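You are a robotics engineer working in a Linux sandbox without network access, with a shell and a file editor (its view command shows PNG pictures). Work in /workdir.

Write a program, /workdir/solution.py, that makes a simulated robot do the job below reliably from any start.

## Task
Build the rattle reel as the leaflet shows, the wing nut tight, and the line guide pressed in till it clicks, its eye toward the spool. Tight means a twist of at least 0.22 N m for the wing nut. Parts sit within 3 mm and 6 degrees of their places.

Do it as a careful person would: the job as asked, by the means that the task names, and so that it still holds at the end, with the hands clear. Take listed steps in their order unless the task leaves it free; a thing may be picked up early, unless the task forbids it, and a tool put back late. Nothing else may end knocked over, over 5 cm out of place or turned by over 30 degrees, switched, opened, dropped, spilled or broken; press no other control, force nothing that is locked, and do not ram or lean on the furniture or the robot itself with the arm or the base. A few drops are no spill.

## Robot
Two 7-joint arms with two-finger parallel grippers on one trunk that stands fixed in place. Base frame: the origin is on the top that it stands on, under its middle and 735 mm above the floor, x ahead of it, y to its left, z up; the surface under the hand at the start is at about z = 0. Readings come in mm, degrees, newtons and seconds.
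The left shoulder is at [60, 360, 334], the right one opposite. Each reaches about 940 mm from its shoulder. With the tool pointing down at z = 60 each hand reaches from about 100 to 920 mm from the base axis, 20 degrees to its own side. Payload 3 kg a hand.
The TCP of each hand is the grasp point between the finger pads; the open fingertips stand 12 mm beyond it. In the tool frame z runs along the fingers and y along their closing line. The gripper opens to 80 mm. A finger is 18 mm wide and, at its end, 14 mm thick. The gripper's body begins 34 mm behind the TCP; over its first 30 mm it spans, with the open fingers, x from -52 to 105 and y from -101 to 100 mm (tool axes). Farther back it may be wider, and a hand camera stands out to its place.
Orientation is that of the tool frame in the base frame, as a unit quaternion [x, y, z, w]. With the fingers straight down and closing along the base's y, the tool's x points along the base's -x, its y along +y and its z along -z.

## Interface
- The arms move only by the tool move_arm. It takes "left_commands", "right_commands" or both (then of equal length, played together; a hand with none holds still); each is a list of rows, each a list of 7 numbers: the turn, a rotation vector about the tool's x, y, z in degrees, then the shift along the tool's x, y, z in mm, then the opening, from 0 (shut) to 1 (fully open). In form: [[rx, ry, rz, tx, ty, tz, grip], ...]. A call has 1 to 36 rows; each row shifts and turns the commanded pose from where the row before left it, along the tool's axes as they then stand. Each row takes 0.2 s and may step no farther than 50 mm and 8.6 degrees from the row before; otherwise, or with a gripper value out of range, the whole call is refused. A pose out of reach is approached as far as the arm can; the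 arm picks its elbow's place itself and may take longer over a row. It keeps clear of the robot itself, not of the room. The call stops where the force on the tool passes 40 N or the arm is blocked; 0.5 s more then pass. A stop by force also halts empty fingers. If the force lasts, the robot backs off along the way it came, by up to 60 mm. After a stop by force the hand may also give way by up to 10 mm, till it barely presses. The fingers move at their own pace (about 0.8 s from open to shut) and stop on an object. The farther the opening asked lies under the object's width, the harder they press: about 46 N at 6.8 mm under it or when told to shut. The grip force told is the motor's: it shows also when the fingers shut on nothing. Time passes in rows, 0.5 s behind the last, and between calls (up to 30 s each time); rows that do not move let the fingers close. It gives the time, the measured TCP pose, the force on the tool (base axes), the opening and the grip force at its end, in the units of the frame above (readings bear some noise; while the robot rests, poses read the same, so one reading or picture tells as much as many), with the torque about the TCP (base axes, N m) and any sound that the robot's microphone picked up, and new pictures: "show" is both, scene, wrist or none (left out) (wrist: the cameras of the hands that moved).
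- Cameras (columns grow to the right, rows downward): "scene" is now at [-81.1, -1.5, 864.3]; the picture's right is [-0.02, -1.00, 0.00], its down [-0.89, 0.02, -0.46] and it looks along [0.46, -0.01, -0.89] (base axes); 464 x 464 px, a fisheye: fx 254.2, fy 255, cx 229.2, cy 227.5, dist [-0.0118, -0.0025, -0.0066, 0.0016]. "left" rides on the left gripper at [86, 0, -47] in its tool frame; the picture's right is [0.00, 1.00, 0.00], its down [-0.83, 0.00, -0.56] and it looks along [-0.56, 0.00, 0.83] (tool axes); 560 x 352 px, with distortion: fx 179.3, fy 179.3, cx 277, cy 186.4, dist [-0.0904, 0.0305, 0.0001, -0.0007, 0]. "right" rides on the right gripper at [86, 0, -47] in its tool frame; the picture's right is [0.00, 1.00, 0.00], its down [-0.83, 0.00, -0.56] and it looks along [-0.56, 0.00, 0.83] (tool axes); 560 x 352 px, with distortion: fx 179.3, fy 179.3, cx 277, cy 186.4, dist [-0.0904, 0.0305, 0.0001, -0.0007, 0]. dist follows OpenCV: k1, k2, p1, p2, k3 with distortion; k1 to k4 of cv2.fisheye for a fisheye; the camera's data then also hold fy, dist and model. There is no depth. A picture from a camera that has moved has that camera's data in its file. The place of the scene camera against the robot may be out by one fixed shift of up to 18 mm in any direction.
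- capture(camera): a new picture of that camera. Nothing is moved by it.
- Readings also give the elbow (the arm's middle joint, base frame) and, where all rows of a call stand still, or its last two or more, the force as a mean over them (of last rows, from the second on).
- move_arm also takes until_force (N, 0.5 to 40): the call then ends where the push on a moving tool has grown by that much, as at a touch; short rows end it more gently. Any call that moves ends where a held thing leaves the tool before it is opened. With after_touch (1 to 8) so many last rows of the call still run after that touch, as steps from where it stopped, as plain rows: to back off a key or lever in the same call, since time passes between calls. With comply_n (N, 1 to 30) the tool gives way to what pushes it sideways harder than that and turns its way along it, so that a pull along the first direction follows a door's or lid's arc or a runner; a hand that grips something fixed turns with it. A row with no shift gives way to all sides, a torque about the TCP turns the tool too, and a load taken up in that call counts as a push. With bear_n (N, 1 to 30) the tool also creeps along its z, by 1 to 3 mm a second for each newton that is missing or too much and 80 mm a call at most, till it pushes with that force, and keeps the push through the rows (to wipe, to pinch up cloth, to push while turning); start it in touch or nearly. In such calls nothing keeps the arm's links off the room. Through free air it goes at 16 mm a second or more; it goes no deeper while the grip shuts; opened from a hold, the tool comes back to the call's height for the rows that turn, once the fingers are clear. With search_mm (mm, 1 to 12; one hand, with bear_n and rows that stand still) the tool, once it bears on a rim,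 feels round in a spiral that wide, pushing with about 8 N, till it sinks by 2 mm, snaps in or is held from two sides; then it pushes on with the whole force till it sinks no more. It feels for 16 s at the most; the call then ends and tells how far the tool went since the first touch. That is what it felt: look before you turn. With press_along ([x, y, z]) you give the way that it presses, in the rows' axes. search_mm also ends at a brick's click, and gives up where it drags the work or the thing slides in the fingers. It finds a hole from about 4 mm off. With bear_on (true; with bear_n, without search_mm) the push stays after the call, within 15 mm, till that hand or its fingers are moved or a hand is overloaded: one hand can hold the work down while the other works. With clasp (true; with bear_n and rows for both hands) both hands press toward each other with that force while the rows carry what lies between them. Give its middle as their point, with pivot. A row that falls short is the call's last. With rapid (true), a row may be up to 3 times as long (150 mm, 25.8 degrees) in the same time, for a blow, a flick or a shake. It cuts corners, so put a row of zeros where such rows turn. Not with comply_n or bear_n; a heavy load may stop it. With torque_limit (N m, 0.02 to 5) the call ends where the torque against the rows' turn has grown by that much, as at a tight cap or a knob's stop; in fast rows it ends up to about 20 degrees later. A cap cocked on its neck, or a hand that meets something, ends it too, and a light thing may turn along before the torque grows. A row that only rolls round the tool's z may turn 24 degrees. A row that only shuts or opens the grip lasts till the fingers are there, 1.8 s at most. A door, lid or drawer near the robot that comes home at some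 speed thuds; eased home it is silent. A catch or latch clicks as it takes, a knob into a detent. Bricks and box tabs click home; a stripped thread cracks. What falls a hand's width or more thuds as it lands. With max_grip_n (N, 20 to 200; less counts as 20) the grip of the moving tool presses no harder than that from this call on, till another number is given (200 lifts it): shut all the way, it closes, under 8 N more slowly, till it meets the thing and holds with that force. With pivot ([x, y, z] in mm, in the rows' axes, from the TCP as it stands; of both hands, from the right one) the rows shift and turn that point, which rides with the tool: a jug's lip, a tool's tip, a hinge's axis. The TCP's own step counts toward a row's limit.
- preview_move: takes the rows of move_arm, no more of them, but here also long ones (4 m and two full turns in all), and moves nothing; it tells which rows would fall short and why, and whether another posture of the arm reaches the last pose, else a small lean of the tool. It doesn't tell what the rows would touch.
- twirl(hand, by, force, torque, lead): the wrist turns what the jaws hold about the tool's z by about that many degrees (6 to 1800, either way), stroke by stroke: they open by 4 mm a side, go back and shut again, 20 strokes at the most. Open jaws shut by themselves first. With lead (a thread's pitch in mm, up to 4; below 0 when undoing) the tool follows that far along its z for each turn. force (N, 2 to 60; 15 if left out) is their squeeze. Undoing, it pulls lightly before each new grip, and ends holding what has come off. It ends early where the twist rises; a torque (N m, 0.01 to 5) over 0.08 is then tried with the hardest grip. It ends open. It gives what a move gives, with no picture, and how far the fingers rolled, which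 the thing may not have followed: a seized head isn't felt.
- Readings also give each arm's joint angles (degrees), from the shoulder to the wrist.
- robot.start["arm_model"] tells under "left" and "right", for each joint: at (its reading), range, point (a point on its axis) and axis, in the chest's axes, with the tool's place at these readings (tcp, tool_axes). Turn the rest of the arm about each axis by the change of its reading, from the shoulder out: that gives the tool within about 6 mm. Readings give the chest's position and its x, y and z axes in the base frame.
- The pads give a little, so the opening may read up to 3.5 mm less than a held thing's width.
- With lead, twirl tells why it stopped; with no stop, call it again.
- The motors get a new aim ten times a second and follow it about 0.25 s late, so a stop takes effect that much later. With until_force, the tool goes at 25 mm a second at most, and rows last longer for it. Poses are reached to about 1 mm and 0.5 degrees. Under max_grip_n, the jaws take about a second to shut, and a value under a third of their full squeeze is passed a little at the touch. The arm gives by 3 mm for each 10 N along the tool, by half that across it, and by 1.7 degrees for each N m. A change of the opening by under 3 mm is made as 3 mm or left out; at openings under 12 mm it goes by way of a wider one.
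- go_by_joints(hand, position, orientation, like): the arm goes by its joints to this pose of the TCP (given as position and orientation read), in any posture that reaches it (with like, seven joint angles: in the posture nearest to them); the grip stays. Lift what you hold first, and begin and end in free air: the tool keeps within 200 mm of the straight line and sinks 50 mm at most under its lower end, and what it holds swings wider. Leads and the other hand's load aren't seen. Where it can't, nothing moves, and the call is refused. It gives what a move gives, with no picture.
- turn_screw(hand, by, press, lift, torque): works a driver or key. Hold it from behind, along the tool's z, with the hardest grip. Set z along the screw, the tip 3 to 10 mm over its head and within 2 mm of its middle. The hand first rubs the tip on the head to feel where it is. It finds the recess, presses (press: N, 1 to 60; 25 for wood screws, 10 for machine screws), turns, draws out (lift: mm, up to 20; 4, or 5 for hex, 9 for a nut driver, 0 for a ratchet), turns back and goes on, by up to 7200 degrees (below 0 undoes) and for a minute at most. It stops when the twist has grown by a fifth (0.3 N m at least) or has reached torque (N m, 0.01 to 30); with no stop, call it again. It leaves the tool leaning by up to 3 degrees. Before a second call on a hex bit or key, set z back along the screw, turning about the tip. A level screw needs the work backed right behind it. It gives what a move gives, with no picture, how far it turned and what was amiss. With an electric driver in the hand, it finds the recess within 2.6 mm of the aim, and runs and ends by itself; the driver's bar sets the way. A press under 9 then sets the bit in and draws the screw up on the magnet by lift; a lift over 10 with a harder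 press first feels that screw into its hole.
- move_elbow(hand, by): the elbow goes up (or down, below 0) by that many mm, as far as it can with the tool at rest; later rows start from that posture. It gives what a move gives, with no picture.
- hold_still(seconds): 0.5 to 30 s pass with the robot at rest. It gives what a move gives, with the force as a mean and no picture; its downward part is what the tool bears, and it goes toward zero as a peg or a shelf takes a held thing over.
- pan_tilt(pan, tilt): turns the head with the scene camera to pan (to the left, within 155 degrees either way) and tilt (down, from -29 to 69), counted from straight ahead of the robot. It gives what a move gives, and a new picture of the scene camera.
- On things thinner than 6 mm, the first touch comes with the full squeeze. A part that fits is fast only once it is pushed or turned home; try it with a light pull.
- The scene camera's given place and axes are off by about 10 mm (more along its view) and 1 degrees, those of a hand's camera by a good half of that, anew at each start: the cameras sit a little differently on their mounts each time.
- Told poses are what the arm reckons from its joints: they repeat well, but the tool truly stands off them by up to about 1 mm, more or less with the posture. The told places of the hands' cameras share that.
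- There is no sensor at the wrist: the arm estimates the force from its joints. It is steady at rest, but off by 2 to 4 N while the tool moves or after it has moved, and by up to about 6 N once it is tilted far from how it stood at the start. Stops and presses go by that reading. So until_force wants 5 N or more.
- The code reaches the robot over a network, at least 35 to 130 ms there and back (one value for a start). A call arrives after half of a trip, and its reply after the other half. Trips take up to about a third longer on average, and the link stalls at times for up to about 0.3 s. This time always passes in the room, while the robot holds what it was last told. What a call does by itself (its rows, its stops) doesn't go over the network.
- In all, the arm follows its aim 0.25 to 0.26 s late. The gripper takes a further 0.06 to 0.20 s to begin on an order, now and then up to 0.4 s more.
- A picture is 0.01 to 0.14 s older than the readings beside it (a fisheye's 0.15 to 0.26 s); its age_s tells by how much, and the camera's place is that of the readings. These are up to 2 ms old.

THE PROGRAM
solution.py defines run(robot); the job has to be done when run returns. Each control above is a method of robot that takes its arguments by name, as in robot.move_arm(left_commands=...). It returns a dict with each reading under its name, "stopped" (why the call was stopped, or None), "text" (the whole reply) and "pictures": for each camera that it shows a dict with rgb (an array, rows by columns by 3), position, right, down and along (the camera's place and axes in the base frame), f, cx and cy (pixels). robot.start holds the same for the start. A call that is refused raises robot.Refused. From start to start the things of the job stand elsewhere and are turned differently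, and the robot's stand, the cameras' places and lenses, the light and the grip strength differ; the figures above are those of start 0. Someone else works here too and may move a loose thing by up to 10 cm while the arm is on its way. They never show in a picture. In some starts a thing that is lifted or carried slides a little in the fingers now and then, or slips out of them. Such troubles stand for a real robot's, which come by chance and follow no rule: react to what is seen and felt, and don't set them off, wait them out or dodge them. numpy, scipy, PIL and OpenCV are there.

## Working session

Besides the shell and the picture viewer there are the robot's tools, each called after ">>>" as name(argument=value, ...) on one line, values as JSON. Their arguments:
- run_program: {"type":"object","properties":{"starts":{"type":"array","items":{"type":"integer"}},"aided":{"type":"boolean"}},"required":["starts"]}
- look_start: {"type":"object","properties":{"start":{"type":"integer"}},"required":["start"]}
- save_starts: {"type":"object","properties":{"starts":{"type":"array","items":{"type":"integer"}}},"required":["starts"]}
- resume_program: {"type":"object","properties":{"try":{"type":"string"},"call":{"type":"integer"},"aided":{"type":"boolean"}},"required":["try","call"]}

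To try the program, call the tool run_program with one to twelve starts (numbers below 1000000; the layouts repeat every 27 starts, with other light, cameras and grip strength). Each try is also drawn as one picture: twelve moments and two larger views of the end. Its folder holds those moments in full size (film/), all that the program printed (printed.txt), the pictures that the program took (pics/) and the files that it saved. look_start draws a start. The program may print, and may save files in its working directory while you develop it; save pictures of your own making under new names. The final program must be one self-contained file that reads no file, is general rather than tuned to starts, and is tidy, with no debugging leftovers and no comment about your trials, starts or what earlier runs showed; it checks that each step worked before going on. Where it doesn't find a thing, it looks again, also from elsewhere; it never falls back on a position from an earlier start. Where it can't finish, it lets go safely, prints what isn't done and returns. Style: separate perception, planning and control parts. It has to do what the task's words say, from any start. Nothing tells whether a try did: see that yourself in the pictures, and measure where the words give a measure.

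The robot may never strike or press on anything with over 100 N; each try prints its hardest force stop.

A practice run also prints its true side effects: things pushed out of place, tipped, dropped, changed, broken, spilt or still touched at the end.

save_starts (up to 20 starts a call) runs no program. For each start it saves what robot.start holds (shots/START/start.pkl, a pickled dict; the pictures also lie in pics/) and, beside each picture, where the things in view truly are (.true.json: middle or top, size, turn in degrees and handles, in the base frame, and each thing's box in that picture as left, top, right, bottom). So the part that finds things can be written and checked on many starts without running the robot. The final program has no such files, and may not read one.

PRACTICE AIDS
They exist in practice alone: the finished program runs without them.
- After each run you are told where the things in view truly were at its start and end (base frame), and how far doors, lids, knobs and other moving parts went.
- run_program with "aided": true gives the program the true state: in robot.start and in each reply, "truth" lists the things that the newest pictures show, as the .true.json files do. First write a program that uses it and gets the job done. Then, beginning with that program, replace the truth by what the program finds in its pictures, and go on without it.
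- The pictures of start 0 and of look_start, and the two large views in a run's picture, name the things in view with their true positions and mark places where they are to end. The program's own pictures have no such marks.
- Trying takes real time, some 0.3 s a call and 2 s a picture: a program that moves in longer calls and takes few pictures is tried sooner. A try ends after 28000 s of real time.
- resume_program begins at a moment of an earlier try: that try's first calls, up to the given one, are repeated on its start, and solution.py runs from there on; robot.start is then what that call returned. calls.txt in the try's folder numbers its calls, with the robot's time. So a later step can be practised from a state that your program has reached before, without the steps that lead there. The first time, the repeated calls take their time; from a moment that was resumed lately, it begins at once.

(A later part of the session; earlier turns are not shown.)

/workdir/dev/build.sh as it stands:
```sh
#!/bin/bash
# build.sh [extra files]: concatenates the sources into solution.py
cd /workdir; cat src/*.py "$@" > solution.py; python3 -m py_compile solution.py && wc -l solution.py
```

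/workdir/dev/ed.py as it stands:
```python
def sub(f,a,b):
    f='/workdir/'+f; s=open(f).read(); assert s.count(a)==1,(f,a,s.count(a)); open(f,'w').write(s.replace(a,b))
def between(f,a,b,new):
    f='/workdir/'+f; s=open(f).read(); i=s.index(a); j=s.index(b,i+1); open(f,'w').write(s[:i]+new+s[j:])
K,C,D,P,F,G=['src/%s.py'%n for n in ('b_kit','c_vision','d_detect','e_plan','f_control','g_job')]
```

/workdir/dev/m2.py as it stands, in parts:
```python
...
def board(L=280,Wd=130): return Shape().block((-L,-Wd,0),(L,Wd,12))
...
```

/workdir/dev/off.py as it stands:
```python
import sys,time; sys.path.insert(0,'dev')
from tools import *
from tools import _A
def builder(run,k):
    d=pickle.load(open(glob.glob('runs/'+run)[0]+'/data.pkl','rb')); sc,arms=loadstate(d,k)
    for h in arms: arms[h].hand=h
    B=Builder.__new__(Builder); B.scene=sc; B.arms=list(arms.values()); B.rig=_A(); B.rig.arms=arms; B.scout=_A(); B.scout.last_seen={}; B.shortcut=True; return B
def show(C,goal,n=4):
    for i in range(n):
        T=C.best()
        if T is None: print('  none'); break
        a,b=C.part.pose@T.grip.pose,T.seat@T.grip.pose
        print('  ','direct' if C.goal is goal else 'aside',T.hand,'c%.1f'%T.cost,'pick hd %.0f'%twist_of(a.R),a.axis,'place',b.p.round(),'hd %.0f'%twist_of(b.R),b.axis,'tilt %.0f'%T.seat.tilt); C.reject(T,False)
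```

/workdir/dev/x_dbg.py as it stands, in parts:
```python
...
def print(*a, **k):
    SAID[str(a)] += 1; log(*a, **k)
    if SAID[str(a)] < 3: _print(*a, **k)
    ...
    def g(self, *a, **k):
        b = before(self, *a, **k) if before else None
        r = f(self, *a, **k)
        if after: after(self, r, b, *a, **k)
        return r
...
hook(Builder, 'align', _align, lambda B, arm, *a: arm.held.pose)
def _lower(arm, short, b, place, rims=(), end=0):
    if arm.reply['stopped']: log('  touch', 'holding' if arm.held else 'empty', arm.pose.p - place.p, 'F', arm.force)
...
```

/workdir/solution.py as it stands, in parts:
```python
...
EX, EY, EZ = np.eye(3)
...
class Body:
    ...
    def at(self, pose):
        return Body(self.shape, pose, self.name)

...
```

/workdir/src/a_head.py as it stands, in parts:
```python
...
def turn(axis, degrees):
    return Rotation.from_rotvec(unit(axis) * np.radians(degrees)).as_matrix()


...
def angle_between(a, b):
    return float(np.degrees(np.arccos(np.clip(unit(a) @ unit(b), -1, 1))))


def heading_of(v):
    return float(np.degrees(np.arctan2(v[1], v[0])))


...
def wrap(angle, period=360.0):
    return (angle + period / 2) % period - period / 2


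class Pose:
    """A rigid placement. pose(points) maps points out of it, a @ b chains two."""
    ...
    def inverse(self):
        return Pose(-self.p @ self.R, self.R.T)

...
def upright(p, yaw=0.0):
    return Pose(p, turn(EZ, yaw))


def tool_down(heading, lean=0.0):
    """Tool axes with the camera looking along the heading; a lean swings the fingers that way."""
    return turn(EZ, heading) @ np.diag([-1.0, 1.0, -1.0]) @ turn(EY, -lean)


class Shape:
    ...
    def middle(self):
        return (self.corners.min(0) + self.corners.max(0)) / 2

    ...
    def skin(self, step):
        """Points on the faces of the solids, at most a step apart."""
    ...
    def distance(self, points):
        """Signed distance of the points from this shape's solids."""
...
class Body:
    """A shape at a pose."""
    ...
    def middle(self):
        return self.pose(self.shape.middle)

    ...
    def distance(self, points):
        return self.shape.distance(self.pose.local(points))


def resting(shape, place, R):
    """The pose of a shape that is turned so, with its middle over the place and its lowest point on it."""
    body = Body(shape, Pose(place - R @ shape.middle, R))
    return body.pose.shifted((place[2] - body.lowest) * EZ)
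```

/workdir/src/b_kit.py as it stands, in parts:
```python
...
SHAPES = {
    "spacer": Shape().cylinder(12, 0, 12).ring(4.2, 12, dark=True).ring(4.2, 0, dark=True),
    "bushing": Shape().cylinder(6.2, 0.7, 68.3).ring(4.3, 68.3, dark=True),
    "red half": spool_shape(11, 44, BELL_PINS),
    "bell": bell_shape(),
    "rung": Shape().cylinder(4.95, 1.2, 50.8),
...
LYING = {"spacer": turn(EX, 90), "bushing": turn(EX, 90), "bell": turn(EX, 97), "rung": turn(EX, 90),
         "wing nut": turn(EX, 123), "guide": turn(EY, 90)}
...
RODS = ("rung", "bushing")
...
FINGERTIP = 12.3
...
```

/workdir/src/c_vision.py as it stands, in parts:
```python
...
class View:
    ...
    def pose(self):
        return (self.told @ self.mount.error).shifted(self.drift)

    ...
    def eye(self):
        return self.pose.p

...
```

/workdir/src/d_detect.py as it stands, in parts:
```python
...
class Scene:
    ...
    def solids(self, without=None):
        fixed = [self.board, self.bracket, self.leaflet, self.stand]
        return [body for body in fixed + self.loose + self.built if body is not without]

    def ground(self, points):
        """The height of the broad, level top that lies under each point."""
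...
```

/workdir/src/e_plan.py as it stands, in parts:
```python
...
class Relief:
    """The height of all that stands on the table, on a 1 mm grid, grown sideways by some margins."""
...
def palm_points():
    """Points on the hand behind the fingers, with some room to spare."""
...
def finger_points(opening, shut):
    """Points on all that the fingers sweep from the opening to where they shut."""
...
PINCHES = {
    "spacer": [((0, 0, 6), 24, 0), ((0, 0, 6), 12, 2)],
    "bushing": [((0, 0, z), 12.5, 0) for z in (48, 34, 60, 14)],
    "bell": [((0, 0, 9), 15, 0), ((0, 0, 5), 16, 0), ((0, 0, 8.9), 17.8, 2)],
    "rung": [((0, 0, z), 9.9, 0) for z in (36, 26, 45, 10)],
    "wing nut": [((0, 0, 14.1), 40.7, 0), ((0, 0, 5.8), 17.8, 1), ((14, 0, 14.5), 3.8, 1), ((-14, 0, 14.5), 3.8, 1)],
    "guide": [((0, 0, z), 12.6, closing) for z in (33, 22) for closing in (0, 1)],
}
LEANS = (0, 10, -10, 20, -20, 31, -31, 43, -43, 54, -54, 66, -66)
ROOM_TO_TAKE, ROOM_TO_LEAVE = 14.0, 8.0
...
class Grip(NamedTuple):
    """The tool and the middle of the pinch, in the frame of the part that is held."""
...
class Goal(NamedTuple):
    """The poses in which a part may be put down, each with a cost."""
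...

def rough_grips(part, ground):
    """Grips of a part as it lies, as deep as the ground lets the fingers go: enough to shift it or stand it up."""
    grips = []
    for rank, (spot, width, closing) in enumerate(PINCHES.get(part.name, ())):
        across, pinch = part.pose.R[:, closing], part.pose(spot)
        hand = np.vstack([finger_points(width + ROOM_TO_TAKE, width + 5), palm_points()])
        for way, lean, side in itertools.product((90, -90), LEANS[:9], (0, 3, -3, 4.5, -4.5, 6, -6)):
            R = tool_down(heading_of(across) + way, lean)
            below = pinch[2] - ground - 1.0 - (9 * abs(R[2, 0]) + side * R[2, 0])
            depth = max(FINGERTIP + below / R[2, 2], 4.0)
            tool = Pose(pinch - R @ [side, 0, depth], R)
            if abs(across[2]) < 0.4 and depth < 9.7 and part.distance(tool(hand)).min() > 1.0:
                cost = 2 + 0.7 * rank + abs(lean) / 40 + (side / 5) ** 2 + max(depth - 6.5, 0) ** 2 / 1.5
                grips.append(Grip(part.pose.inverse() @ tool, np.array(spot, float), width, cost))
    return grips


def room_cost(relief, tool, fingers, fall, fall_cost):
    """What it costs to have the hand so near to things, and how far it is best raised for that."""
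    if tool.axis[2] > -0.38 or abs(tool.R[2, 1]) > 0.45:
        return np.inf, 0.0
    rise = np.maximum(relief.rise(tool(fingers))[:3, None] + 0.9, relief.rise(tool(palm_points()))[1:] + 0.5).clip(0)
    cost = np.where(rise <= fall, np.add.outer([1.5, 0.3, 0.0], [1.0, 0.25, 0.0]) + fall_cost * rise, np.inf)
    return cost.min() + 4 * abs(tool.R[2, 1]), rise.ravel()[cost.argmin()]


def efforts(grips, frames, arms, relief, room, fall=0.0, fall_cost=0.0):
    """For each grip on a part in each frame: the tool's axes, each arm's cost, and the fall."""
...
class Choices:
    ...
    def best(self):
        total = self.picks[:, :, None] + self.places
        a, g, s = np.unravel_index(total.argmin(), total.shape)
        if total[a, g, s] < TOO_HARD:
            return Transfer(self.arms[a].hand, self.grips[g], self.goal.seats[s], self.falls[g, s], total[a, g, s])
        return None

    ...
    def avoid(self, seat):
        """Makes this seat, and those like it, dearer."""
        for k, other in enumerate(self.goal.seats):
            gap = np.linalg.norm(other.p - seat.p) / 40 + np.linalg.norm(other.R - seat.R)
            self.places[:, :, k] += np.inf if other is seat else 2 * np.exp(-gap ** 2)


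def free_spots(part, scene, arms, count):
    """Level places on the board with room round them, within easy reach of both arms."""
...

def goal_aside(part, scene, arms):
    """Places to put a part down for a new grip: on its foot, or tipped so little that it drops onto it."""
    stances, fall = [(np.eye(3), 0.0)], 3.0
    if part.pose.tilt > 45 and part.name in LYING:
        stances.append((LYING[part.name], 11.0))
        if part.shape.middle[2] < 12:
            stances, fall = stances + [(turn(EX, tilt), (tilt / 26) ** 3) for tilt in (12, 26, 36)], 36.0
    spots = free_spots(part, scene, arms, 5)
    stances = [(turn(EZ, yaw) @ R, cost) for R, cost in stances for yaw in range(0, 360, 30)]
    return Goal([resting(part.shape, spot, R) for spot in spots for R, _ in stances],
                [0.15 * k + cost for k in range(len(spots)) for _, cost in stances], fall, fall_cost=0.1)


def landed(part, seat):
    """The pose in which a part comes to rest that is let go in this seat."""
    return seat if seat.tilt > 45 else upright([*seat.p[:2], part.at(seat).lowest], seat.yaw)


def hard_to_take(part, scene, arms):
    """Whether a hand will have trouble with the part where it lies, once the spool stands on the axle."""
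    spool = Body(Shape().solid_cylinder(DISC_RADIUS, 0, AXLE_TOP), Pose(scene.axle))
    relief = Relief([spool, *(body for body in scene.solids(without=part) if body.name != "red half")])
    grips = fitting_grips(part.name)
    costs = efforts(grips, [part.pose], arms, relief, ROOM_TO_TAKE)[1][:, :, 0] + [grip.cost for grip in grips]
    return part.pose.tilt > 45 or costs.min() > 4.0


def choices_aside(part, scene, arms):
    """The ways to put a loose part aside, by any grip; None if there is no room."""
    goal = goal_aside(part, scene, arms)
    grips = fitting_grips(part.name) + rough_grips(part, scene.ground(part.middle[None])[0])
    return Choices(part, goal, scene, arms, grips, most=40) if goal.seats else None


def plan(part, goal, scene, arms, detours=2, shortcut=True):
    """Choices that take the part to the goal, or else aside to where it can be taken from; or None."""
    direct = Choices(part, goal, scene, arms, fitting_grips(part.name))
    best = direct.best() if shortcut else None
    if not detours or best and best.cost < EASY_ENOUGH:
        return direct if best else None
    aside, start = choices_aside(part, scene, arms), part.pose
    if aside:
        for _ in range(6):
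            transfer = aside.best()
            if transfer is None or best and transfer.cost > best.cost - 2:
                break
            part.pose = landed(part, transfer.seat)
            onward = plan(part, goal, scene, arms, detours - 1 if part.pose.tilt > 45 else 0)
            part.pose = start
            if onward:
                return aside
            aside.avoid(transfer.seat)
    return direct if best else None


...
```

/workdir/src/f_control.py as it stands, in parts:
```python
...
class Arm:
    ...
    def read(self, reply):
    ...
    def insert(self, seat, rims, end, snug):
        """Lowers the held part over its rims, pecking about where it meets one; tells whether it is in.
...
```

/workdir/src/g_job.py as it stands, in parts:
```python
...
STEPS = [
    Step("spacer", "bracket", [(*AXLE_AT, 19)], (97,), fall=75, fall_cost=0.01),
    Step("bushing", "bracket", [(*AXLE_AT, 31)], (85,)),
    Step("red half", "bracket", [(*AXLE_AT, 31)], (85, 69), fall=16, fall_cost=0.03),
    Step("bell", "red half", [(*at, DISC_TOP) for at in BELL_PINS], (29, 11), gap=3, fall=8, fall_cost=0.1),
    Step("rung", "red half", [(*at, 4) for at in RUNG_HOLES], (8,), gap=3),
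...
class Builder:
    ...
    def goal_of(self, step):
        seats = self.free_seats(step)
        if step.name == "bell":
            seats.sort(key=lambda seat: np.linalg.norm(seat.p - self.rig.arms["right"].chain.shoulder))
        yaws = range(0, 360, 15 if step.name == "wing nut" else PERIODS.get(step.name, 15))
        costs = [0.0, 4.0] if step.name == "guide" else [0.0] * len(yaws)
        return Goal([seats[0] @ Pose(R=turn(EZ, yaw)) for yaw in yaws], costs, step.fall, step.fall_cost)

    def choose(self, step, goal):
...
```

```bash
cd /workdir; cat > dev/t.py <<'EOF'
from off import *
rng=np.random.default_rng(0)
for name,k,p,yaw in (('rung',8,(427,-277,12),6),('bushing',1,(379,-125,12),218)):
    B=builder('037_start7',k); sc=B.scene; step=[s for s in STEPS if s.name==name][0]
    sc.loose=[b for b in sc.loose if b.name!=name]
    b=Body(SHAPES[name],resting(SHAPES[name],np.array(p,float),turn(EZ,yaw)@LYING[name]),name); sc.loose.append(b)
    goal=B.goal_of(step); t0=time.time(); print(name,p)
    C=choices_aside(b,sc,B.arms); start=b.pose
    for i in range(3):
        T=C.best(); b.pose=landed(b,T.seat); print(' T',T.hand,round(T.cost,1),b.middle,heading_of(b.pose.axis),b.lowest)
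        rg=rough_grips(b,sc.ground(b.middle[None])[0]); relief=Relief(sc.solids(b))
        ax,c,_=efforts(rg,[b.pose],B.arms,relief,ROOM_TO_TAKE); c=c[:,:,0]+[g.cost for g in rg]
        leans=np.array([round(angle_between((b.pose@g.pose).axis,-EZ)) for g in rg])
        print('   by lean',{l:(c[:,leans==l].min().round(1)) for l in np.unique(leans)})
        C2=choices_aside(b,sc,B.arms); show(C2,goal,2)
        b.pose=start; C.avoid(T.seat)
    print(time.time()-t0)
EOF
python3 -c "import sys;sys.path.insert(0,'dev');exec(open('dev/t.py').read())"
```

```text
rung (427, -277, 12)
 T left 17.3 [ 377.07 -337.32   16.95] -30.00000000000001 12.0
   by lean {np.int64(0): np.float64(4.3), np.int64(10): np.float64(7.5), np.int64(20): np.float64(9.1), np.int64(31): np.float64(11.1), np.int64(43): np.float64(13.8)}
   aside left c15.8 pick hd -30 [ 0.  0. -1.] place [ 188. -116.   25.] hd -30 [ 0.  0. -1.] tilt 90
   aside left c16.2 pick hd 150 [ 0.  0. -1.] place [ 174. -102.   25.] hd -60 [ 0.  0. -1.] tilt 90
 T left 17.4 [ 377.07 -337.32   16.95] -90.0 12.0
   by lean {np.int64(0): np.float64(4.4), np.int64(10): np.float64(7.4), np.int64(20): np.float64(9.3), np.int64(31): np.float64(10.3), np.int64(43): np.float64(11.6)}
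   aside left c15.9 pick hd -90 [ 0.  0. -1.] place [ 188. -116.   25.] hd -30 [ 0.  0. -1.] tilt 90
   aside right c17.6 pick hd 90 [ 0.  0. -1.] place [281.  15.  25.] hd 60 [ 0.  0. -1.] tilt 90
 T left 17.6 [ 377.07 -337.32   16.95] 180.0 12.0
   by lean {np.int64(0): np.float64(4.4), np.int64(10): np.float64(7.3), np.int64(20): np.float64(9.8), np.int64(31): np.float64(inf), np.int64(43): np.float64(inf)}
   aside left c15.9 pick hd -0 [ 0.  0. -1.] place [ 174. -102.   25.] hd -60 [ 0.  0. -1.] tilt 90
   aside left c16.0 pick hd -180 [ 0.  0. -1.] place [ 188. -116.   25.] hd -30 [ 0.  0. -1.] tilt 90
4.2920050621032715
bushing (379, -125, 12)
 T left 15.7 [ 151.14 -138.94   18.2 ] 149.99999999999997 11.999999999999996
   by lean {np.int64(0): np.float64(5.0), np.int64(10): np.float64(4.2), np.int64(20): np.float64(5.2), np.int64(31): np.float64(5.8), np.int64(43): np.float64(8.4)}
   aside left c15.2 pick hd -30 [-0.15  0.09 -0.98] place [283. -19.  27.] hd -0 [-0.17  0.   -0.98] tilt 90
   aside left c15.9 pick hd 150 [-0.15  0.09 -0.98] place [ 384. -381.   27.] hd -30 [ 0.15 -0.09 -0.98] tilt 90
 T left 15.8 [299.84 -18.99  18.2 ] 90.0 12.0
   by lean {np.int64(0): np.float64(3.2), np.int64(10): np.float64(5.3), np.int64(20): np.float64(6.0), np.int64(31): np.float64(6.2), np.int64(43): np.float64(6.1)}
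   aside left c14.8 pick hd -90 [ 0.  0. -1.] place [ 152. -139.   25.] hd -30 [ 0.  0. -1.] tilt 90
   aside right c16.8 pick hd 90 [ 0.  0. -1.] place [ 369. -373.   25.] hd -0 [ 0.  0. -1.] tilt 90
 T left 16.0 [299.84 -18.99  18.2 ] -1.2722218725854067e-14 12.0
   by lean {np.int64(0): np.float64(3.2), np.int64(10): np.float64(5.3), np.int64(20): np.float64(6.0), np.int64(31): np.float64(6.1), np.int64(43): np.float64(7.7)}
   aside left c14.8 pick hd -0 [ 0.  0. -1.] place [ 151. -139.   25.] hd -30 [ 0.  0. -1.] tilt 90
   aside left c15.0 pick hd 180 [ 0.  0. -1.] place [ 152. -139.   25.] hd -30 [ 0.  0. -1.] tilt 90
4.009458303451538
```

```bash
cd /workdir; cat > /tmp/e.py <<'EOF'
import sys; sys.path.insert(0,'dev')
from ed import *
sub(P,'''    "bushing": [((0, 0, z), 12.5, 0) for z in (48, 34, 60, 14)],''','''    "bushing": [*(((0, 0, z), 12.5, 0) for z in (50, 19, 34.5, 62, 7)), ((0, 0, 34.5), 66, 2)],''')
sub(P,'''    "rung": [((0, 0, z), 9.9, 0) for z in (36, 26, 45, 10)],''','''    "rung": [*(((0, 0, z), 9.9, 0) for z in (37, 15, 26, 45, 7)), ((0, 0, 26), 50, 2)],''')
sub(P,'''    "guide": [((0, 0, z), 12.6, closing) for z in (33, 22) for closing in (0, 1)],''','''    "guide": [*(((0, 0, z), 12.6, closing) for closing in (1, 0) for z in (31, 20)), ((0, 0, 30.5), 61, 2)],''')
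between(P,'def rough_grips','def room_cost','''def rough_grips(part, ground):
    """Grips of a part as it lies, as deep as the ground lets the fingers go: enough to shift it or stand it up."""
    grips = []
    for rank, (spot, width, closing) in enumerate(PINCHES.get(part.name, ())):
        across, pinch = part.pose.R[:, closing], part.pose(spot)
        hand = np.vstack([finger_points(width + ROOM_TO_TAKE, width + 5), palm_points()])
        # A lying shaft touches the pads along a line, so that their corners are enough to hold it.
        firm, deepest = (9.5, 10.3) if part.shape.middle[2] > 20 and closing < 2 else (6.5, 9.7)
        for way, lean, side in itertools.product((90, -90), LEANS[:9], (0, 3, -3, 4.5, -4.5, 6, -6)):
            R = tool_down(heading_of(across) + way, lean)
            below = pinch[2] - ground - 1.0 - (9 * abs(R[2, 0]) + side * R[2, 0])
            depth = max(FINGERTIP + below / R[2, 2], 4.0)
            tool = Pose(pinch - R @ [side, 0, depth], R)
            far_end = part.name in RODS and part.pose.tilt > 45 and R[:, 2] @ (pinch - part.middle) > 1
            if abs(across[2]) < 0.4 and depth < deepest and not far_end and part.distance(tool(hand)).min() > 1.0:
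                cost = 2 + 0.7 * rank + abs(lean) / 40 + (side / 5) ** 2 + max(depth - firm, 0) ** 2 / 1.5
                grips.append(Grip(part.pose.inverse() @ tool, np.array(spot, float), width, cost))
    return grips


''')
between(P,'def goal_aside','def hard_to_take','''def goal_aside(part, scene, arms, may_lie=True):
    """Places to put a part down for a new grip: on its foot, or tipped so little that it drops onto it."""
    stances, fall = [(np.eye(3), 0.0)], 3.0
    if part.pose.tilt > 45 and part.name in LYING:
        stances += [(LYING[part.name], 11.0)] * may_lie + [(turn(EX, 180), 0.0)] * (part.name in RODS)
        if part.shape.middle[2] < 12:
            stances, fall = stances + [(turn(EX, tilt), (tilt / 26) ** 3) for tilt in (12, 26, 36)], 36.0
    spots = free_spots(part, scene, arms, 5)
    stances = [(turn(EZ, yaw) @ R, cost) for R, cost in stances for yaw in range(0, 360, 30)]
    return Goal([resting(part.shape, spot, R) for spot in spots for R, _ in stances],
                [0.15 * k + cost for k in range(len(spots)) for _, cost in stances], fall, fall_cost=0.1)


def landed(part, seat):
    """The pose in which a part comes to rest that is let go in this seat."""
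    return seat if 45 < seat.tilt < 135 else upright([*seat.p[:2], part.at(seat).lowest], seat.yaw)


''')
sub(P,'''def choices_aside(part, scene, arms):
    """The ways to put a loose part aside, by any grip; None if there is no room."""
    goal = goal_aside(part, scene, arms)''','''def choices_aside(part, scene, arms, may_lie=True):
    """The ways to put a loose part aside, by any grip; None if there is no room."""
    goal = goal_aside(part, scene, arms, may_lie)''')
sub(P,"aside, start = choices_aside(part, scene, arms), part.pose","aside, start = choices_aside(part, scene, arms, detours > 1), part.pose")
EOF
python3 /tmp/e.py; cat > dev/t.py <<'EOF'
from off import *
rng=np.random.default_rng(0)
for name,k,places in (('guide',15,[(238,-161,31),(184,-100,12),(380,-330,12)]),('rung',8,[(427,-277,12),(362,-146,12),(594,-388,0)]),('bushing',1,[(379,-125,12),(283,-175,31)])):
  for p in places:
    B=builder('037_start7',k); sc=B.scene; step=[s for s in STEPS if s.name==name][0]
    sc.loose=[b for b in sc.loose if b.name!=name]
    yaw=rng.uniform(0,360); b=Body(SHAPES[name],resting(SHAPES[name],np.array(p,float),turn(EZ,yaw)@LYING[name]),name); sc.loose.append(b)
    goal=B.goal_of(step); t0=time.time(); print(name,p,round(yaw))
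    try: show(B.choose(step,goal),goal,1)
    except Mishap as e: print('  ',e)
    print('   %.0fs'%(time.time()-t0))
EOF
python3 -c "import sys;sys.path.insert(0,'dev');exec(open('dev/t.py').read())"
```

```text
guide (238, -161, 31) 229
   aside left c21.2 pick hd -41 [ 0.26 -0.22 -0.94] place [219.  17.  28.] hd -180 [-0.34 -0.   -0.94] tilt 90
   5s
guide (184, -100, 12) 97
   aside right c7.7 pick hd -83 [ 0.06 -0.51 -0.86] place [ 379. -367.   34.] hd -120 [ 0.43  0.74 -0.52] tilt 0
   3s
guide (380, -330, 12) 15
   aside right c5.8 pick hd 15 [-0.66 -0.17 -0.73] place [ 370. -382.   46.] hd 90 [ 0.    0.73 -0.68] tilt 0
   2s
rung (427, -277, 12) 6
   aside left c16.1 pick hd -84 [ 0.  0. -1.] place [ 154. -173.   25.] hd -60 [ 0.  0. -1.] tilt 90
   7s
rung (362, -146, 12) 293
   aside left c15.8 pick hd -157 [-0.16 -0.07 -0.98] place [ 179. -109.   27.] hd -60 [ 0.09 -0.15 -0.98] tilt 90
   6s
rung (594, -388, 0) 329
   aside right c5.3 pick hd 59 [ 0.27  0.44 -0.86] place [ 387. -332.   48.] hd 30 [-0.74 -0.43 -0.52] tilt 0
   4s
bushing (379, -125, 12) 218
   aside left c6.3 pick hd -52 [-0.42  0.53 -0.73] place [ 160. -134.   64.] hd -150 [-0.63 -0.37 -0.68] tilt 180
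   4s
bushing (283, -175, 31) 263
   aside left c11.9 pick hd 173 [ 0.68 -0.09 -0.73] place [ 160. -134.   65.] hd -150 [-0.63 -0.37 -0.68] tilt 0
   4s
```

```bash
cd /workdir; cat > dev/t_cover.py <<'EOF'
from off import *
seed=int(os.environ.get('SEED',0)); rng=np.random.default_rng(seed)
for name,k in [x for x in (('rung',8),('bushing',1),('guide',15),('bell',4),('washer',13),('wing nut',14),('spacer',0)) if x[0] in os.environ['PARTS']]:
  bad=[];n=0;t0=time.time()
  while n<int(os.environ.get('N',16)):
    B=builder('037_start7',k); sc=B.scene; step=[s for s in STEPS if s.name==name][0]
    sc.loose=[b for b in sc.loose if b.name!=name]
    q=np.array([rng.uniform(-150,270),rng.uniform(-150,130),0]); p=sc.board.pose(q); p[2]=sc.ground(p[None])[0]
    if p[2]>40: continue
    yaw=rng.uniform(0,360); R=LYING.get(name,np.eye(3)) if name in ('rung','bushing','guide') or rng.random()<.6 else np.eye(3)
    b=Body(SHAPES[name],resting(SHAPES[name],p,turn(EZ,yaw)@R),name)
    gap=min(o.distance(b.pose(b.shape.skin(3))).min() for o in sc.solids())
    if gap<-0.6 or np.ptp(sc.ground(b.pose(b.shape.corners)))>1: continue
    sc.loose.append(b); n+=1
    goal=B.goal_of(step)
    try: B.choose(step,goal)
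    except Mishap as e: bad.append((q.round()[:2],round(p[2]),round(b.pose.tilt),round(wrap(heading_of(b.pose.axis)+45,180)),'r',round(np.linalg.norm((p-sc.axle)[:2]))))
  print(name,len(bad),'of',n,'%.0fs'%(time.time()-t0),*bad,sep='\n   ' if bad else ' ')
EOF
(PARTS="rung bushing washer" python3 -c "import sys,os;sys.path.insert(0,'dev');exec(open('dev/t_cover.py').read())" > /tmp/a.txt 2>&1 &) ; PARTS="guide bell wing nut spacer" python3 -c "import sys,os;sys.path.insert(0,'dev');exec(open('dev/t_cover.py').read())"; sleep 20; cat /tmp/a.txt
```

```text
guide
   3
   of
   16
   47s
   (array([105.,  54.]), 12, 90, 61, 'r', 129)
   (array([-15.,  16.]), 12, 90, -13, 'r', 72)
   (array([14., 99.]), 12, 90, -53, 'r', 145)
bell
   3
   of
   16
   28s
   (array([   3., -128.]), 12, 97, 10, 'r', 85)
   (array([260.,  67.]), 12, 97, 66, 'r', 263)
   (array([232.,   7.]), 12, 97, -17, 'r', 217)
wing nut
   6
   of
   16
   17s
   (array([-120.,   93.]), 12, 123, 3, 'r', 199)
   (array([103.,  33.]), 12, 123, -76, 'r', 113)
   (array([-15.,  73.]), 12, 123, 36, 'r', 124)
   (array([-119.,  -17.]), 12, 123, -71, 'r', 144)
   (array([15., 61.]), 12, 123, -67, 'r', 106)
   (array([-97.,  53.]), 12, 123, 56, 'r', 154)
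spacer
   4
   of
   16
   21s
   (array([-50.,  80.]), 12, 90, -14, 'r', 144)
   (array([-82.,  89.]), 12, 90, 71, 'r', 169)
   (array([ 17., -93.]), 12, 90, -67, 'r', 48)
   (array([132.,  -1.]), 12, 90, 78, 'r', 118)
```

```bash
sleep 45; cat /tmp/a.txt
```

```text
rung
   5
   of
   16
   81s
   (array([-138., -115.]), 12, 90, 16, 'r', 175)
   (array([122.,  22.]), 12, 90, -87, 'r', 121)
   (array([-128.,  -37.]), 12, 90, 26, 'r', 150)
   (array([43., 62.]), 12, 90, -46, 'r', 110)
   (array([-138.,   51.]), 12, 90, -39, 'r', 187)
bushing
   4
   of
   16
   50s
   (array([-29.,  14.]), 12, 90, -26, 'r', 78)
   (array([ 21., 105.]), 12, 90, -29, 'r', 150)
   (array([ 16., 105.]), 12, 90, -23, 'r', 150)
   (array([189., -13.]), 12, 90, -49, 'r', 170)
washer
   2
   of
   16
   20s
   (array([  97., -114.]), 12, 0, 45, 'r', 102)
   (array([ -42., -106.]), 12, 0, 45, 'r', 88)
```

```bash
cd /workdir; sed -i 's/def _lower(arm, short, b, place, rims=(), end=0):/def _lower(arm, short, b, place, rims=(), end=0, up=None):/' dev/x_dbg.py; dev/build.sh dev/rec.py dev/x_dbg.py; python3 -m pyflakes solution.py 2>/dev/null | head
```

```text
2467 solution.py
```

>>> run_program(starts=[143,158,147,139,156,144], aided=true)

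```text
start 143: the program ran to its end; ended at 2613 s after 1156 calls; force stops 0; side effects: none; picture: runs/046_start143/film.png
truly, at the start (base frame, mm): spool spacer middle [298.0, -104.0, 18.0], turned 158.0 degrees; spool bushing middle [377.0, -111.0, 47.0], turned -45.0 degrees; red spool half middle [84.0, -117.0, 34.0], turned -75.0 degrees; cream spool half middle [210.0, 36.0, 24.0], turned -173.0 degrees; reel bell middle [499.0, -160.0, 21.0], turned -64.0 degrees; reel bell middle [651.0, -296.0, 9.0], turned -45.0 degrees; reel bell middle [573.0, -366.0, 9.0], turned -25.0 degrees; spool rung middle [451.0, -249.0, 42.0], turned -45.0 degrees; spool rung middle [487.0, -284.0, 42.0], turned -45.0 degrees; spool rung middle [522.0, -320.0, 42.0], turned -45.0 degrees; spool rung middle [490.0, -210.0, 42.0], turned -45.0 degrees; spool rung middle [525.0, -245.0, 42.0], turned -45.0 degrees; spool rung middle [561.0, -281.0, 42.0], turned -45.0 degrees; drag washer middle [419.0, -153.0, 22.0], turned -45.0 degrees; wing nut middle [215.0, -301.0, 7.0], turned 122.0 degrees; line guide middle [430.0, -411.0, 49.0], turned -45.0 degrees
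truly, at the end (base frame, mm): cream spool half middle [302.0, -215.0, 99.0], turned -155.0 degrees; spool rung middle [299.0, -253.0, 73.0], turned -96.0 degrees; spool rung middle [267.0, -232.0, 73.0], turned -20.0 degrees; spool rung middle [334.0, -236.0, 73.0], turned -109.0 degrees; spool rung middle [271.0, -194.0, 73.0], turned -64.0 degrees; drag washer middle [303.0, -214.0, 114.0], turned -16.0 degrees; wing nut middle [215.0, -301.0, 7.0], turned 122.0 degrees; line guide middle [430.0, -411.0, 49.0], turned -45.0 degrees; reel bracket middle [287.0, -199.0, 70.0], turned -45.0 degrees; reel parts board middle [320.0, -167.0, 18.0], turned -45.0 degrees; reel leaflet middle [509.0, 19.0, 133.0], turned -42.0 degrees
  STOP 143 [ 547.8 -349.3  107.6] stopped in row 4 (right hand): the held thing left the tool; the commanded pose is now the
Trying again: the bell slipped out of the fingers.
Trying again: the rung isn't where it was.
Trying again: the fingers missed the rung.
Trying again: the rung isn't where it was.
Trying again: the fingers missed the rung.
  STOP 807 [231.6 -23.3 123.6] stopped in row 3 (left hand): the held thing left the tool; the commanded pose is now the 
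Trying again: the cream half slipped out of the fingers.
Trying again: no wing nut is seen where a hand can take it.
Trying again: the fingers missed the wing nut.
Trying again: the wing nut isn't where it was.
Trying again: no wing nut is seen where a hand can take it.
  STOP 1132 [ 214.1 -300.7  132.8] stopped in row 9 (left hand): the arm was blocked (arm near the other arm); the commanded 
FAIL at 14 call 1156    raise Stuck(f"the work doesn't get on to the {step.name}") <run_path>.Stuck: the work doesn't get on to the wing nut

start 158: the program ran to its end; ended at 850 s after 488 calls; force stops 0; side effects: none; picture: runs/046_start158/film.png
truly, at the start (base frame, mm): spool spacer middle [386.0, -335.0, 18.0], turned 121.0 degrees; spool bushing middle [377.0, -111.0, 47.0], turned -45.0 degrees; red spool half middle [222.0, -291.0, 31.0], turned -129.0 degrees; cream spool half middle [238.0, 26.0, 24.0], turned -45.0 degrees; reel bell middle [454.0, -187.0, 21.0], turned -29.0 degrees; reel bell middle [373.0, -178.0, 21.0], turned 53.0 degrees; reel bell middle [494.0, -334.0, 21.0], turned 146.0 degrees; spool rung middle [451.0, -249.0, 42.0], turned -45.0 degrees; spool rung middle [487.0, -284.0, 42.0], turned -45.0 degrees; spool rung middle [522.0, -320.0, 42.0], turned -45.0 degrees; spool rung middle [490.0, -210.0, 42.0], turned -45.0 degrees; spool rung middle [525.0, -245.0, 42.0], turned -45.0 degrees; spool rung middle [561.0, -281.0, 42.0], turned -45.0 degrees; drag washer middle [419.0, -153.0, 22.0], turned -45.0 degrees; wing nut middle [577.0, -328.0, 13.0], turned 108.0 degrees; line guide middle [430.0, -411.0, 49.0], turned -45.0 degrees
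truly, at the end (base frame, mm): red spool half middle [303.0, -214.0, 65.0], turned -49.0 degrees; cream spool half middle [303.0, -214.0, 99.0], turned -48.0 degrees; reel bell middle [299.0, -192.0, 64.0], turned -131.0 degrees; reel bell middle [323.0, -221.0, 64.0], turned -109.0 degrees; spool rung middle [278.0, -185.0, 73.0], turned -49.0 degrees; spool rung middle [266.0, -221.0, 73.0], turned -32.0 degrees; spool rung middle [340.0, -206.0, 73.0], turned -51.0 degrees; spool rung middle [315.0, -178.0, 73.0], turned -102.0 degrees; drag washer middle [303.0, -213.0, 113.0], turned -3.0 degrees; wing nut middle [303.0, -213.0, 125.0], turned 89.0 degrees; line guide middle [247.0, -156.0, 52.0], turned -46.0 degrees; reel leaflet middle [498.0, 27.0, 133.0], turned -43.0 degrees
Trying again: the rung isn't where it was.
Trying again: the rung isn't where it was.
Trying again: a rung doesn't stand upright.
  screwed True 2226 0.0
END call 488 t 850 short 0 0

start 147: the program ran to its end; ended at 767 s after 429 calls; force stops 0; side effects: none; picture: runs/046_start147/film.png
truly, at the start (base frame, mm): spool spacer middle [414.0, -279.0, 18.0], turned -161.0 degrees; spool bushing middle [377.0, -111.0, 47.0], turned -45.0 degrees; red spool half middle [91.0, -116.0, 34.0], turned 53.0 degrees; cream spool half middle [215.0, -308.0, 19.0], turned -101.0 degrees; reel bell middle [373.0, -179.0, 21.0], turned -130.0 degrees; reel bell middle [466.0, -142.0, 21.0], turned 137.0 degrees; reel bell middle [320.0, -341.0, 21.0], turned 33.0 degrees; spool rung middle [451.0, -249.0, 42.0], turned -45.0 degrees; spool rung middle [487.0, -284.0, 42.0], turned -45.0 degrees; spool rung middle [522.0, -320.0, 42.0], turned -45.0 degrees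; spool rung middle [490.0, -210.0, 42.0], turned -45.0 degrees; spool rung middle [525.0, -245.0, 42.0], turned -45.0 degrees; spool rung middle [561.0, -281.0, 42.0], turned -45.0 degrees; drag washer middle [419.0, -153.0, 22.0], turned -45.0 degrees; wing nut middle [645.0, -257.0, 10.0], turned 50.0 degrees; line guide middle [430.0, -411.0, 49.0], turned -45.0 degrees
truly, at the end (base frame, mm): red spool half middle [302.0, -216.0, 65.0], turned 76.0 degrees; cream spool half middle [303.0, -215.0, 99.0], turned -44.0 degrees; spool rung middle [311.0, -179.0, 73.0], turned -62.0 degrees; spool rung middle [339.0, -205.0, 73.0], turned -150.0 degrees; spool rung middle [293.0, -253.0, 73.0], turned -59.0 degrees; spool rung middle [266.0, -226.0, 73.0], turned -59.0 degrees; spool rung middle [329.0, -242.0, 73.0], turned -165.0 degrees; drag washer middle [303.0, -215.0, 113.0], turned -47.0 degrees; wing nut middle [303.0, -215.0, 125.0], turned 164.0 degrees
Trying again: the rung lies a little off.
  screwed True 2211 0.13
END call 429 t 767 short 0 0

start 139: the program ran to its end; ended at 352 s after 149 calls; force stops 0; side effects: reel spool is still touched; picture: runs/046_start139/film.png
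truly, at the start (base frame, mm): spool bushing middle [377.0, -111.0, 47.0], turned -45.0 degrees; red spool half middle [168.0, -266.0, 29.0], turned -48.0 degrees; cream spool half middle [267.0, -8.0, 24.0], turned 48.0 degrees; reel bell middle [619.0, -227.0, 9.0], turned 103.0 degrees; reel bell middle [395.0, -190.0, 21.0], turned 75.0 degrees; reel bell middle [523.0, -182.0, 21.0], turned 110.0 degrees; spool rung middle [451.0, -249.0, 42.0], turned -45.0 degrees; spool rung middle [487.0, -284.0, 42.0], turned -45.0 degrees; spool rung middle [522.0, -320.0, 42.0], turned -45.0 degrees; spool rung middle [490.0, -210.0, 42.0], turned -45.0 degrees; spool rung middle [525.0, -245.0, 42.0], turned -45.0 degrees; spool rung middle [561.0, -281.0, 42.0], turned -45.0 degrees; drag washer middle [419.0, -153.0, 22.0], turned -45.0 degrees; line guide middle [430.0, -411.0, 49.0], turned -45.0 degrees; reel leaflet middle [496.0, 23.0, 133.0], turned -46.0 degrees; orange cloth middle [659.0, -479.0, 22.0], its own corners [[566.0, -492.0, 13.0], [646.0, -501.0, 1.0], [671.0, -584.0, 20.0], [679.0, -371.0, 1.0]], 25% lying open
truly, at the end (base frame, mm): red spool half middle [307.0, -215.0, 159.0], turned -31.0 degrees; cream spool half middle [267.0, -8.0, 24.0], turned 48.0 degrees; wing nut middle [205.0, -109.0, 22.0], turned 167.0 degrees; reel bracket middle [288.0, -198.0, 70.0], turned -45.0 degrees; reel parts board middle [320.0, -167.0, 18.0], turned -45.0 degrees; reel leaflet middle [496.0, 23.0, 133.0], turned -46.0 degrees
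  STOP 54 [ 329.1 -179.3  192.1] stopped in row 4 (left hand): the held thing left the tool; the commanded pose is now the 
Trying again: the bushing slipped out of the fingers.
  STOP 81 [ 362.4 -158.5   53.3] stopped in row 7 (left hand): the held thing left the tool; the commanded pose is now the 
Trying again: the bushing slipped out of the fingers.
Trying again: the red half has slid too far in the fingers.
FAIL at 2 call 149 se Stuck(f"there is no place to put the {part.name} down") <run_path>.Stuck: there is no place to put the red half down

start 156: the program ran to its end; ended at 905 s after 542 calls; force stops 0; side effects: none; picture: runs/046_start156/film.png
truly, at the start (base frame, mm): spool spacer middle [221.0, -260.0, 18.0], turned 43.0 degrees; spool bushing middle [377.0, -111.0, 47.0], turned -45.0 degrees; red spool half middle [144.0, -69.0, 34.0], turned -45.0 degrees; cream spool half middle [238.0, 26.0, 24.0], turned -45.0 degrees; reel bell middle [576.0, -249.0, 21.0], turned -111.0 degrees; reel bell middle [252.0, -356.0, 7.0], turned -64.0 degrees; spool rung middle [451.0, -249.0, 42.0], turned -45.0 degrees; spool rung middle [487.0, -284.0, 42.0], turned -45.0 degrees; spool rung middle [522.0, -320.0, 42.0], turned -45.0 degrees; spool rung middle [490.0, -210.0, 42.0], turned -45.0 degrees; spool rung middle [525.0, -245.0, 42.0], turned -45.0 degrees; spool rung middle [561.0, -281.0, 42.0], turned -45.0 degrees; drag washer middle [419.0, -153.0, 22.0], turned -45.0 degrees; wing nut middle [354.0, -303.0, 22.0], turned -50.0 degrees; line guide middle [430.0, -411.0, 49.0], turned -45.0 degrees; reel leaflet middle [523.0, 13.0, 133.0], turned -43.0 degrees
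truly, at the end (base frame, mm): red spool half middle [304.0, -215.0, 65.0], turned -43.0 degrees; cream spool half middle [304.0, -216.0, 99.0], turned -43.0 degrees; spool rung middle [313.0, -179.0, 73.0], turned -72.0 degrees; spool rung middle [277.0, -190.0, 73.0], turned -61.0 degrees; spool rung middle [341.0, -205.0, 73.0], turned -14.0 degrees; spool rung middle [268.0, -227.0, 73.0], turned -67.0 degrees; spool rung middle [295.0, -253.0, 73.0], turned -60.0 degrees; spool rung middle [332.0, -242.0, 73.0], turned -41.0 degrees; drag washer middle [304.0, -216.0, 113.0], turned -60.0 degrees; wing nut middle [304.0, -215.0, 125.0], turned 139.0 degrees; line guide middle [248.0, -158.0, 52.0], turned -46.0 degrees; reel leaflet middle [523.0, 13.0, 133.0], turned -43.0 degrees
  STOP 344 [246.7  -4.5 118.8] stopped in row 3 (left hand): the held thing left the tool; the commanded pose is now the 
Trying again: the cream half slipped out of the fingers.
Trying again: the washer isn't where it was.
Trying again: the washer isn't where it was.
  screwed True 2236 -0.1
END call 542 t 905 short 17 0

start 144: the program ran to its end; ended at 87 s after 70 calls; force stops 0; side effects: none; picture: runs/046_start144/film.png
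truly, at the start (base frame, mm): spool spacer middle [294.0, -387.0, 6.0], turned 127.0 degrees; spool bushing middle [377.0, -111.0, 47.0], turned -45.0 degrees; red spool half middle [125.0, -203.0, 30.0], turned -31.0 degrees; cream spool half middle [240.0, -7.0, 24.0], turned 134.0 degrees; reel bell middle [609.0, -371.0, 9.0], turned 37.0 degrees; reel bell middle [376.0, -475.0, 9.0], turned 100.0 degrees; reel bell middle [599.0, -268.0, 21.0], turned -101.0 degrees; spool rung middle [451.0, -249.0, 42.0], turned -45.0 degrees; spool rung middle [487.0, -284.0, 42.0], turned -45.0 degrees; spool rung middle [522.0, -320.0, 42.0], turned -45.0 degrees; spool rung middle [490.0, -210.0, 42.0], turned -45.0 degrees; spool rung middle [525.0, -245.0, 42.0], turned -45.0 degrees; spool rung middle [561.0, -281.0, 42.0], turned -45.0 degrees; drag washer middle [419.0, -153.0, 22.0], turned -45.0 degrees; wing nut middle [250.0, -364.0, 10.0], turned -41.0 degrees; line guide middle [430.0, -411.0, 49.0], turned -45.0 degrees
truly, at the end (base frame, mm): spool spacer middle [294.0, -387.0, 6.0], turned 127.0 degrees; spool bushing middle [377.0, -111.0, 47.0], turned -45.0 degrees; red spool half middle [125.0, -203.0, 30.0], turned -31.0 degrees; cream spool half middle [240.0, -7.0, 24.0], turned 134.0 degrees; reel bell middle [609.0, -371.0, 9.0], turned 37.0 degrees; reel bell middle [376.0, -475.0, 9.0], turned 100.0 degrees; reel bell middle [599.0, -268.0, 21.0], turned -101.0 degrees; spool rung middle [451.0, -249.0, 42.0], turned -45.0 degrees; spool rung middle [487.0, -284.0, 42.0], turned -45.0 degrees; spool rung middle [522.0, -320.0, 42.0], turned -45.0 degrees; spool rung middle [490.0, -210.0, 42.0], turned -45.0 degrees; spool rung middle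 [525.0, -245.0, 42.0], turned -45.0 degrees; spool rung middle [561.0, -281.0, 42.0], turned -45.0 degrees; drag washer middle [419.0, -153.0, 22.0], turned -45.0 degrees; wing nut middle [250.0, -364.0, 10.0], turned -41.0 degrees; line guide middle [430.0, -411.0, 49.0], turned -45.0 degrees
  UNWIND left False
FAIL at 0 call 70     raise Stuck(f"the {arm.hand} arm can't get out of the way") <run_path>.Stuck: the left arm can't get out of the way
```

```bash
cd /workdir; cat runs/046_start144/log.txt | cut -c1-260; echo ======; cat runs/046_start139/log.txt | cut -c1-260
```

```text
 search red half 7 [(0.75, array([ 124., -204.,   30.]), 11)]
 search cream half 7 [(0.89, array([240.,  -7.,  24.]), 0)]
 search bell 7 [(0.65, array([ 609., -370.,    8.]), 0), (0.65, array([ 377., -475.,    9.]), 0), (0.48, array([ 598., -267.,   21.]), 0)]
 search spacer 7 [(0.78, array([ 294., -387.,    6.]), 0)]
 search wing nut 7 [(0.61, array([ 250., -364.,   11.]), 0)]
0 place_part spacer call 27 t 47 short 0
  UNWIND left False
FAIL at 0 call 70     raise Stuck(f"the {arm.hand} arm can't get out of the way") <run_path>.Stuck: the left arm can't get out of the way 
Traceback (most recent call last):
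  File "solution.py", line 2463, in run
    MODEL = robot.start; B = Builder(robot, locate_board(robot)); B.build()
                                                                  ~~~~~~~^^
  File "solution.py", line 2294, in build
    self.assemble()
    ~~~~~~~~~~~~~^^
  File "solution.py", line 2308, in assemble
    self.attempt(self.place_part, step)
    ~~~~~~~~~~~~^^^^^^^^^^^^^^^^^^^^^^^
  File "solution.py", line 2394, in g
    r = f(self, *a, **k)
  File "solution.py", line 2272, in attempt
    action(*arguments)
    ~~~~~~^^^^^^^^^^^^
  File "solution.py", line 2226, in place_part
    transfer = self.fetch(choices, step.headroom if choices.goal is goal else 40)
  File "solution.py", line 2394, in g
    r = f(self, *a, **k)
  File "solution.py", line 2078, in fetch
    if not rig.travel(arm, pick.shifted((max(part.highest + 32, 82) - pick.p[2]) * EZ), [pick]):
           ~~~~~~~~~~^^^^^^^^^^^^^^^^^^^^^^^^^^^^^^^^^^^^^^^^^^^^^^^^^^^^^^^^^^^^^^^^^^^^^^^^^^
  File "solution.py", line 1835, in travel
    self.park(other)
    ~~~~~~~~~^^^^^^^
  File "solution.py", line 1867, in park
    raise Stuck(f"the {arm.hand} arm can't get out of the way")
<run_path>.Stuck: the left arm can't get out of the way

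time: 85.6
left_position: [292.2, -387.2, 82.3]
left_orientation: [-0.128, 0.988, -0.01, -0.087]
left_wrist_force: [1.9, 0.1, 0.7]
left_wrist_torque: [0.19, -0.05, -0.04]
left_width: 38.5
left_grasp_force: 0.0
left_joint angles: [43.1, 80.9, 63.0, 51.5, -55.2, 73.2, 101.3]
left_elbow: [242.1, 89.1, 347.0]
right_position: [104.6, -877.5, 380.3]
right_orientation: [0.675, 0.738, 0.001, 0.001]
right_wrist_force: [-0.1, -0.8, -0.5]
right_wrist_torque: [0.1, 0.0, 0.04]
right_width: 80.1
right_grasp_f
======
 search red half 7 [(0.72, array([ 168., -266.,   29.]), 9)]
 search cream half 7 [(0.79, array([267.,  -8.,  24.]), 0)]
 search bell 7 [(0.68, array([ 619., -226.,    9.]), 0), (0.6, array([ 522., -182.,   20.]), 0), (0.42, array([ 396., -190.,   21.]), 0)]
 search spacer 7 [(0.91, array([146., -94.,  18.]), 0)]
 search wing nut 7 [(0.67, array([ 205., -109.,   22.]), 0)]
0 place_part spacer call 27 t 47 short 0
 take l c1.9 lean -9 hd -75>0 fall 53 agr 0.92 moved [ 0.2 -0.4  0. ] w 22.6/24
 held 0.82 end 53.7 d [-0.2  0.1 -0.9] [ 0.2 -1.9  0. ] off [0.1 0.2 0.1] 
 seen True 0.86 n102 [-0.2 -0.3  0.7] true (array([-0.4, -0. , -0.7]), 143.0, 0)
1 place_part bushing call 44 t 90 short 0
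 take l c1.5 lean 0 hd -15>-15 fall 0 agr 1.05 moved [ 1.3 -0.1  0. ] w 11.3/12
  STOP 54 [ 329.1 -179.3  192.1] stopped in row 4 (left hand): the held thing left the tool; the commanded pose is now the 
Trying again: the bushing slipped out of the fingers.
1 place_part bushing call 55 t 104 short 0
 search bushing 3 [(np.float64(0.74), array([ 374., -187.,   17.]), 89), (np.float64(0.58), array([ 366., -177.,   42.]), 32)]
 search bushing 3 [(np.float64(0.68), array([ 374., -186.,   18.]), 90)]
  STOP 81 [ 362.4 -158.5   53.3] stopped in row 7 (left hand): the held thing left the tool; the commanded pose is now the 
 take ASIDE tilt 90>180 l c8.4 lean 31 hd -67>60 fall 0 agr 1.03 moved [ 0.6  0.1 -0.1] w 0.0/12
Trying again: the bushing slipped out of the fingers.
1 place_part bushing call 82 t 201 short 0
 search bushing 3 [(np.float64(0.85), array([ 372., -182.,   17.]), 86), (np.float64(0.65), array([ 373., -179.,   29.]), 63)]
 search bushing 3 [(np.float64(0.7), array([ 372., -181.,   18.]), 89)]
 take ASIDE tilt 89>180 l c9.2 lean 31 hd -67>-60 fall 0 agr 1.08 moved [-0.1  0.1 -0. ] w 10.9/12
1 place_part bushing call 114 t 302 short 0
 take l c1.5 lean 0 hd -60>-60 fall 0 agr 1.10 moved [-1.6 -1.8 -0. ] w 11.3/12
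 held 0.88 end 0.0 d [-0.2  0.  -0.8] [-0.1  1.7  0. ] off [0.7 0.2 0.5] 
 seen True 0.76 n154 [ 0.  -0.7  0.3] true (array([-0. , -0.3, -0.2]), 53.0, 180)
2 place_part red half call 131 t 328 short 0
 take l c6.3 lean -49 hd -7>-7 fall 0 agr 0.74 moved [ 0.9 -0.3 -1.1] w 20.7/22
Trying again: the red half has slid too far in the fingers.
FAIL at 2 call 149 se Stuck(f"there is no place to put the {part.name} down") <run_path>.Stuck: there is no place to put the red half down 
Traceback (most recent call last):
  File "solution.py", line 2272, in attempt
    action(*arguments)
    ~~~~~~^^^^^^^^^^^^
  File "solution.py", line 2229, in place_part
    self.fit_part(self.rig.arms[transfer.hand], step, transfer)
    ~~~~~~~~~~~~~^^^^^^^^^^^^^^^^^^^^^^^^^^^^^^^^^^^^^^^^^^^^^^
  File "solution.py", line 2210, in fit_part
    self.bring_in(arm, step, seat)
    ~~~~~~~~~~~~~^^^^^^^^^^^^^^^^^
  File "solution.py", line 2192, in bring_in
    end = self.align(arm, step, seat, margin)
  File "solution.py", line 2394, in g
    r = f(self, *a, **k)
  File "solution.py", line 2164, in align
    raise Mishap(f"the {step.name} has slid too far in the fingers")
<run_path>.Mishap: the red half has slid too far in the fingers

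During handling of the above exception, another exception occurred:

Traceback (most recent call last):
  File "solution.py", line 2463, in run
    MODEL = robot.start; B = Builder(robot, locate_board(robot)); B.build()
                                                                  ~~~~~~~^^
  File "solution.py", line 2294, in build
    self.assemble()
    ~~~~~~~~~~~~~^^
  File "solution.py", line 2308, in assemble
    self.attempt(self.place_part, step)
    ~~~~~~~~~~~~^^^^^^^^^^^^^^^^^^^^^^^
  File "solution.py", line 2394, in g
    r = f(self, *a, **k)
  File "solution.py", line 2277, in attempt
    self.free_hand(arm)
    ~~~~~~~~~~~~~~^^^^^
  File "solution.py", line 2132, in free_hand
    raise Stuck(f"there is no place to put the {part.name} down")
<run_path>.Stuck: there is no place to put the red half down

time: 352.2
left_position: [312.8, -215.7, 175.9]
left_orientation: [0.057, 0.891, 0.033, -0.449]
left_wrist_force: [-0.7, -0.3, -2.3]
left_mean force: [-0.61, -0.33, -2.23]
left_wrist_torque: [0.07, 0.03, -0.13]
left_width: 19.9
left_grasp_force: 43.5
left_joint angles: [57.4, 48.3, -4.4, 72.8, 38.9, 100.6, 38.3]
left_elbow: [221.8, 119.1, 483.0]
right_position: [105.0, -877.6, 378.7]
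right_orientation: [0.674, 0.738, 0.001, 0.001]
right_wrist_force: [0.9, 1.3, 0.1]
right_mean force: [0.84, 1.3
```

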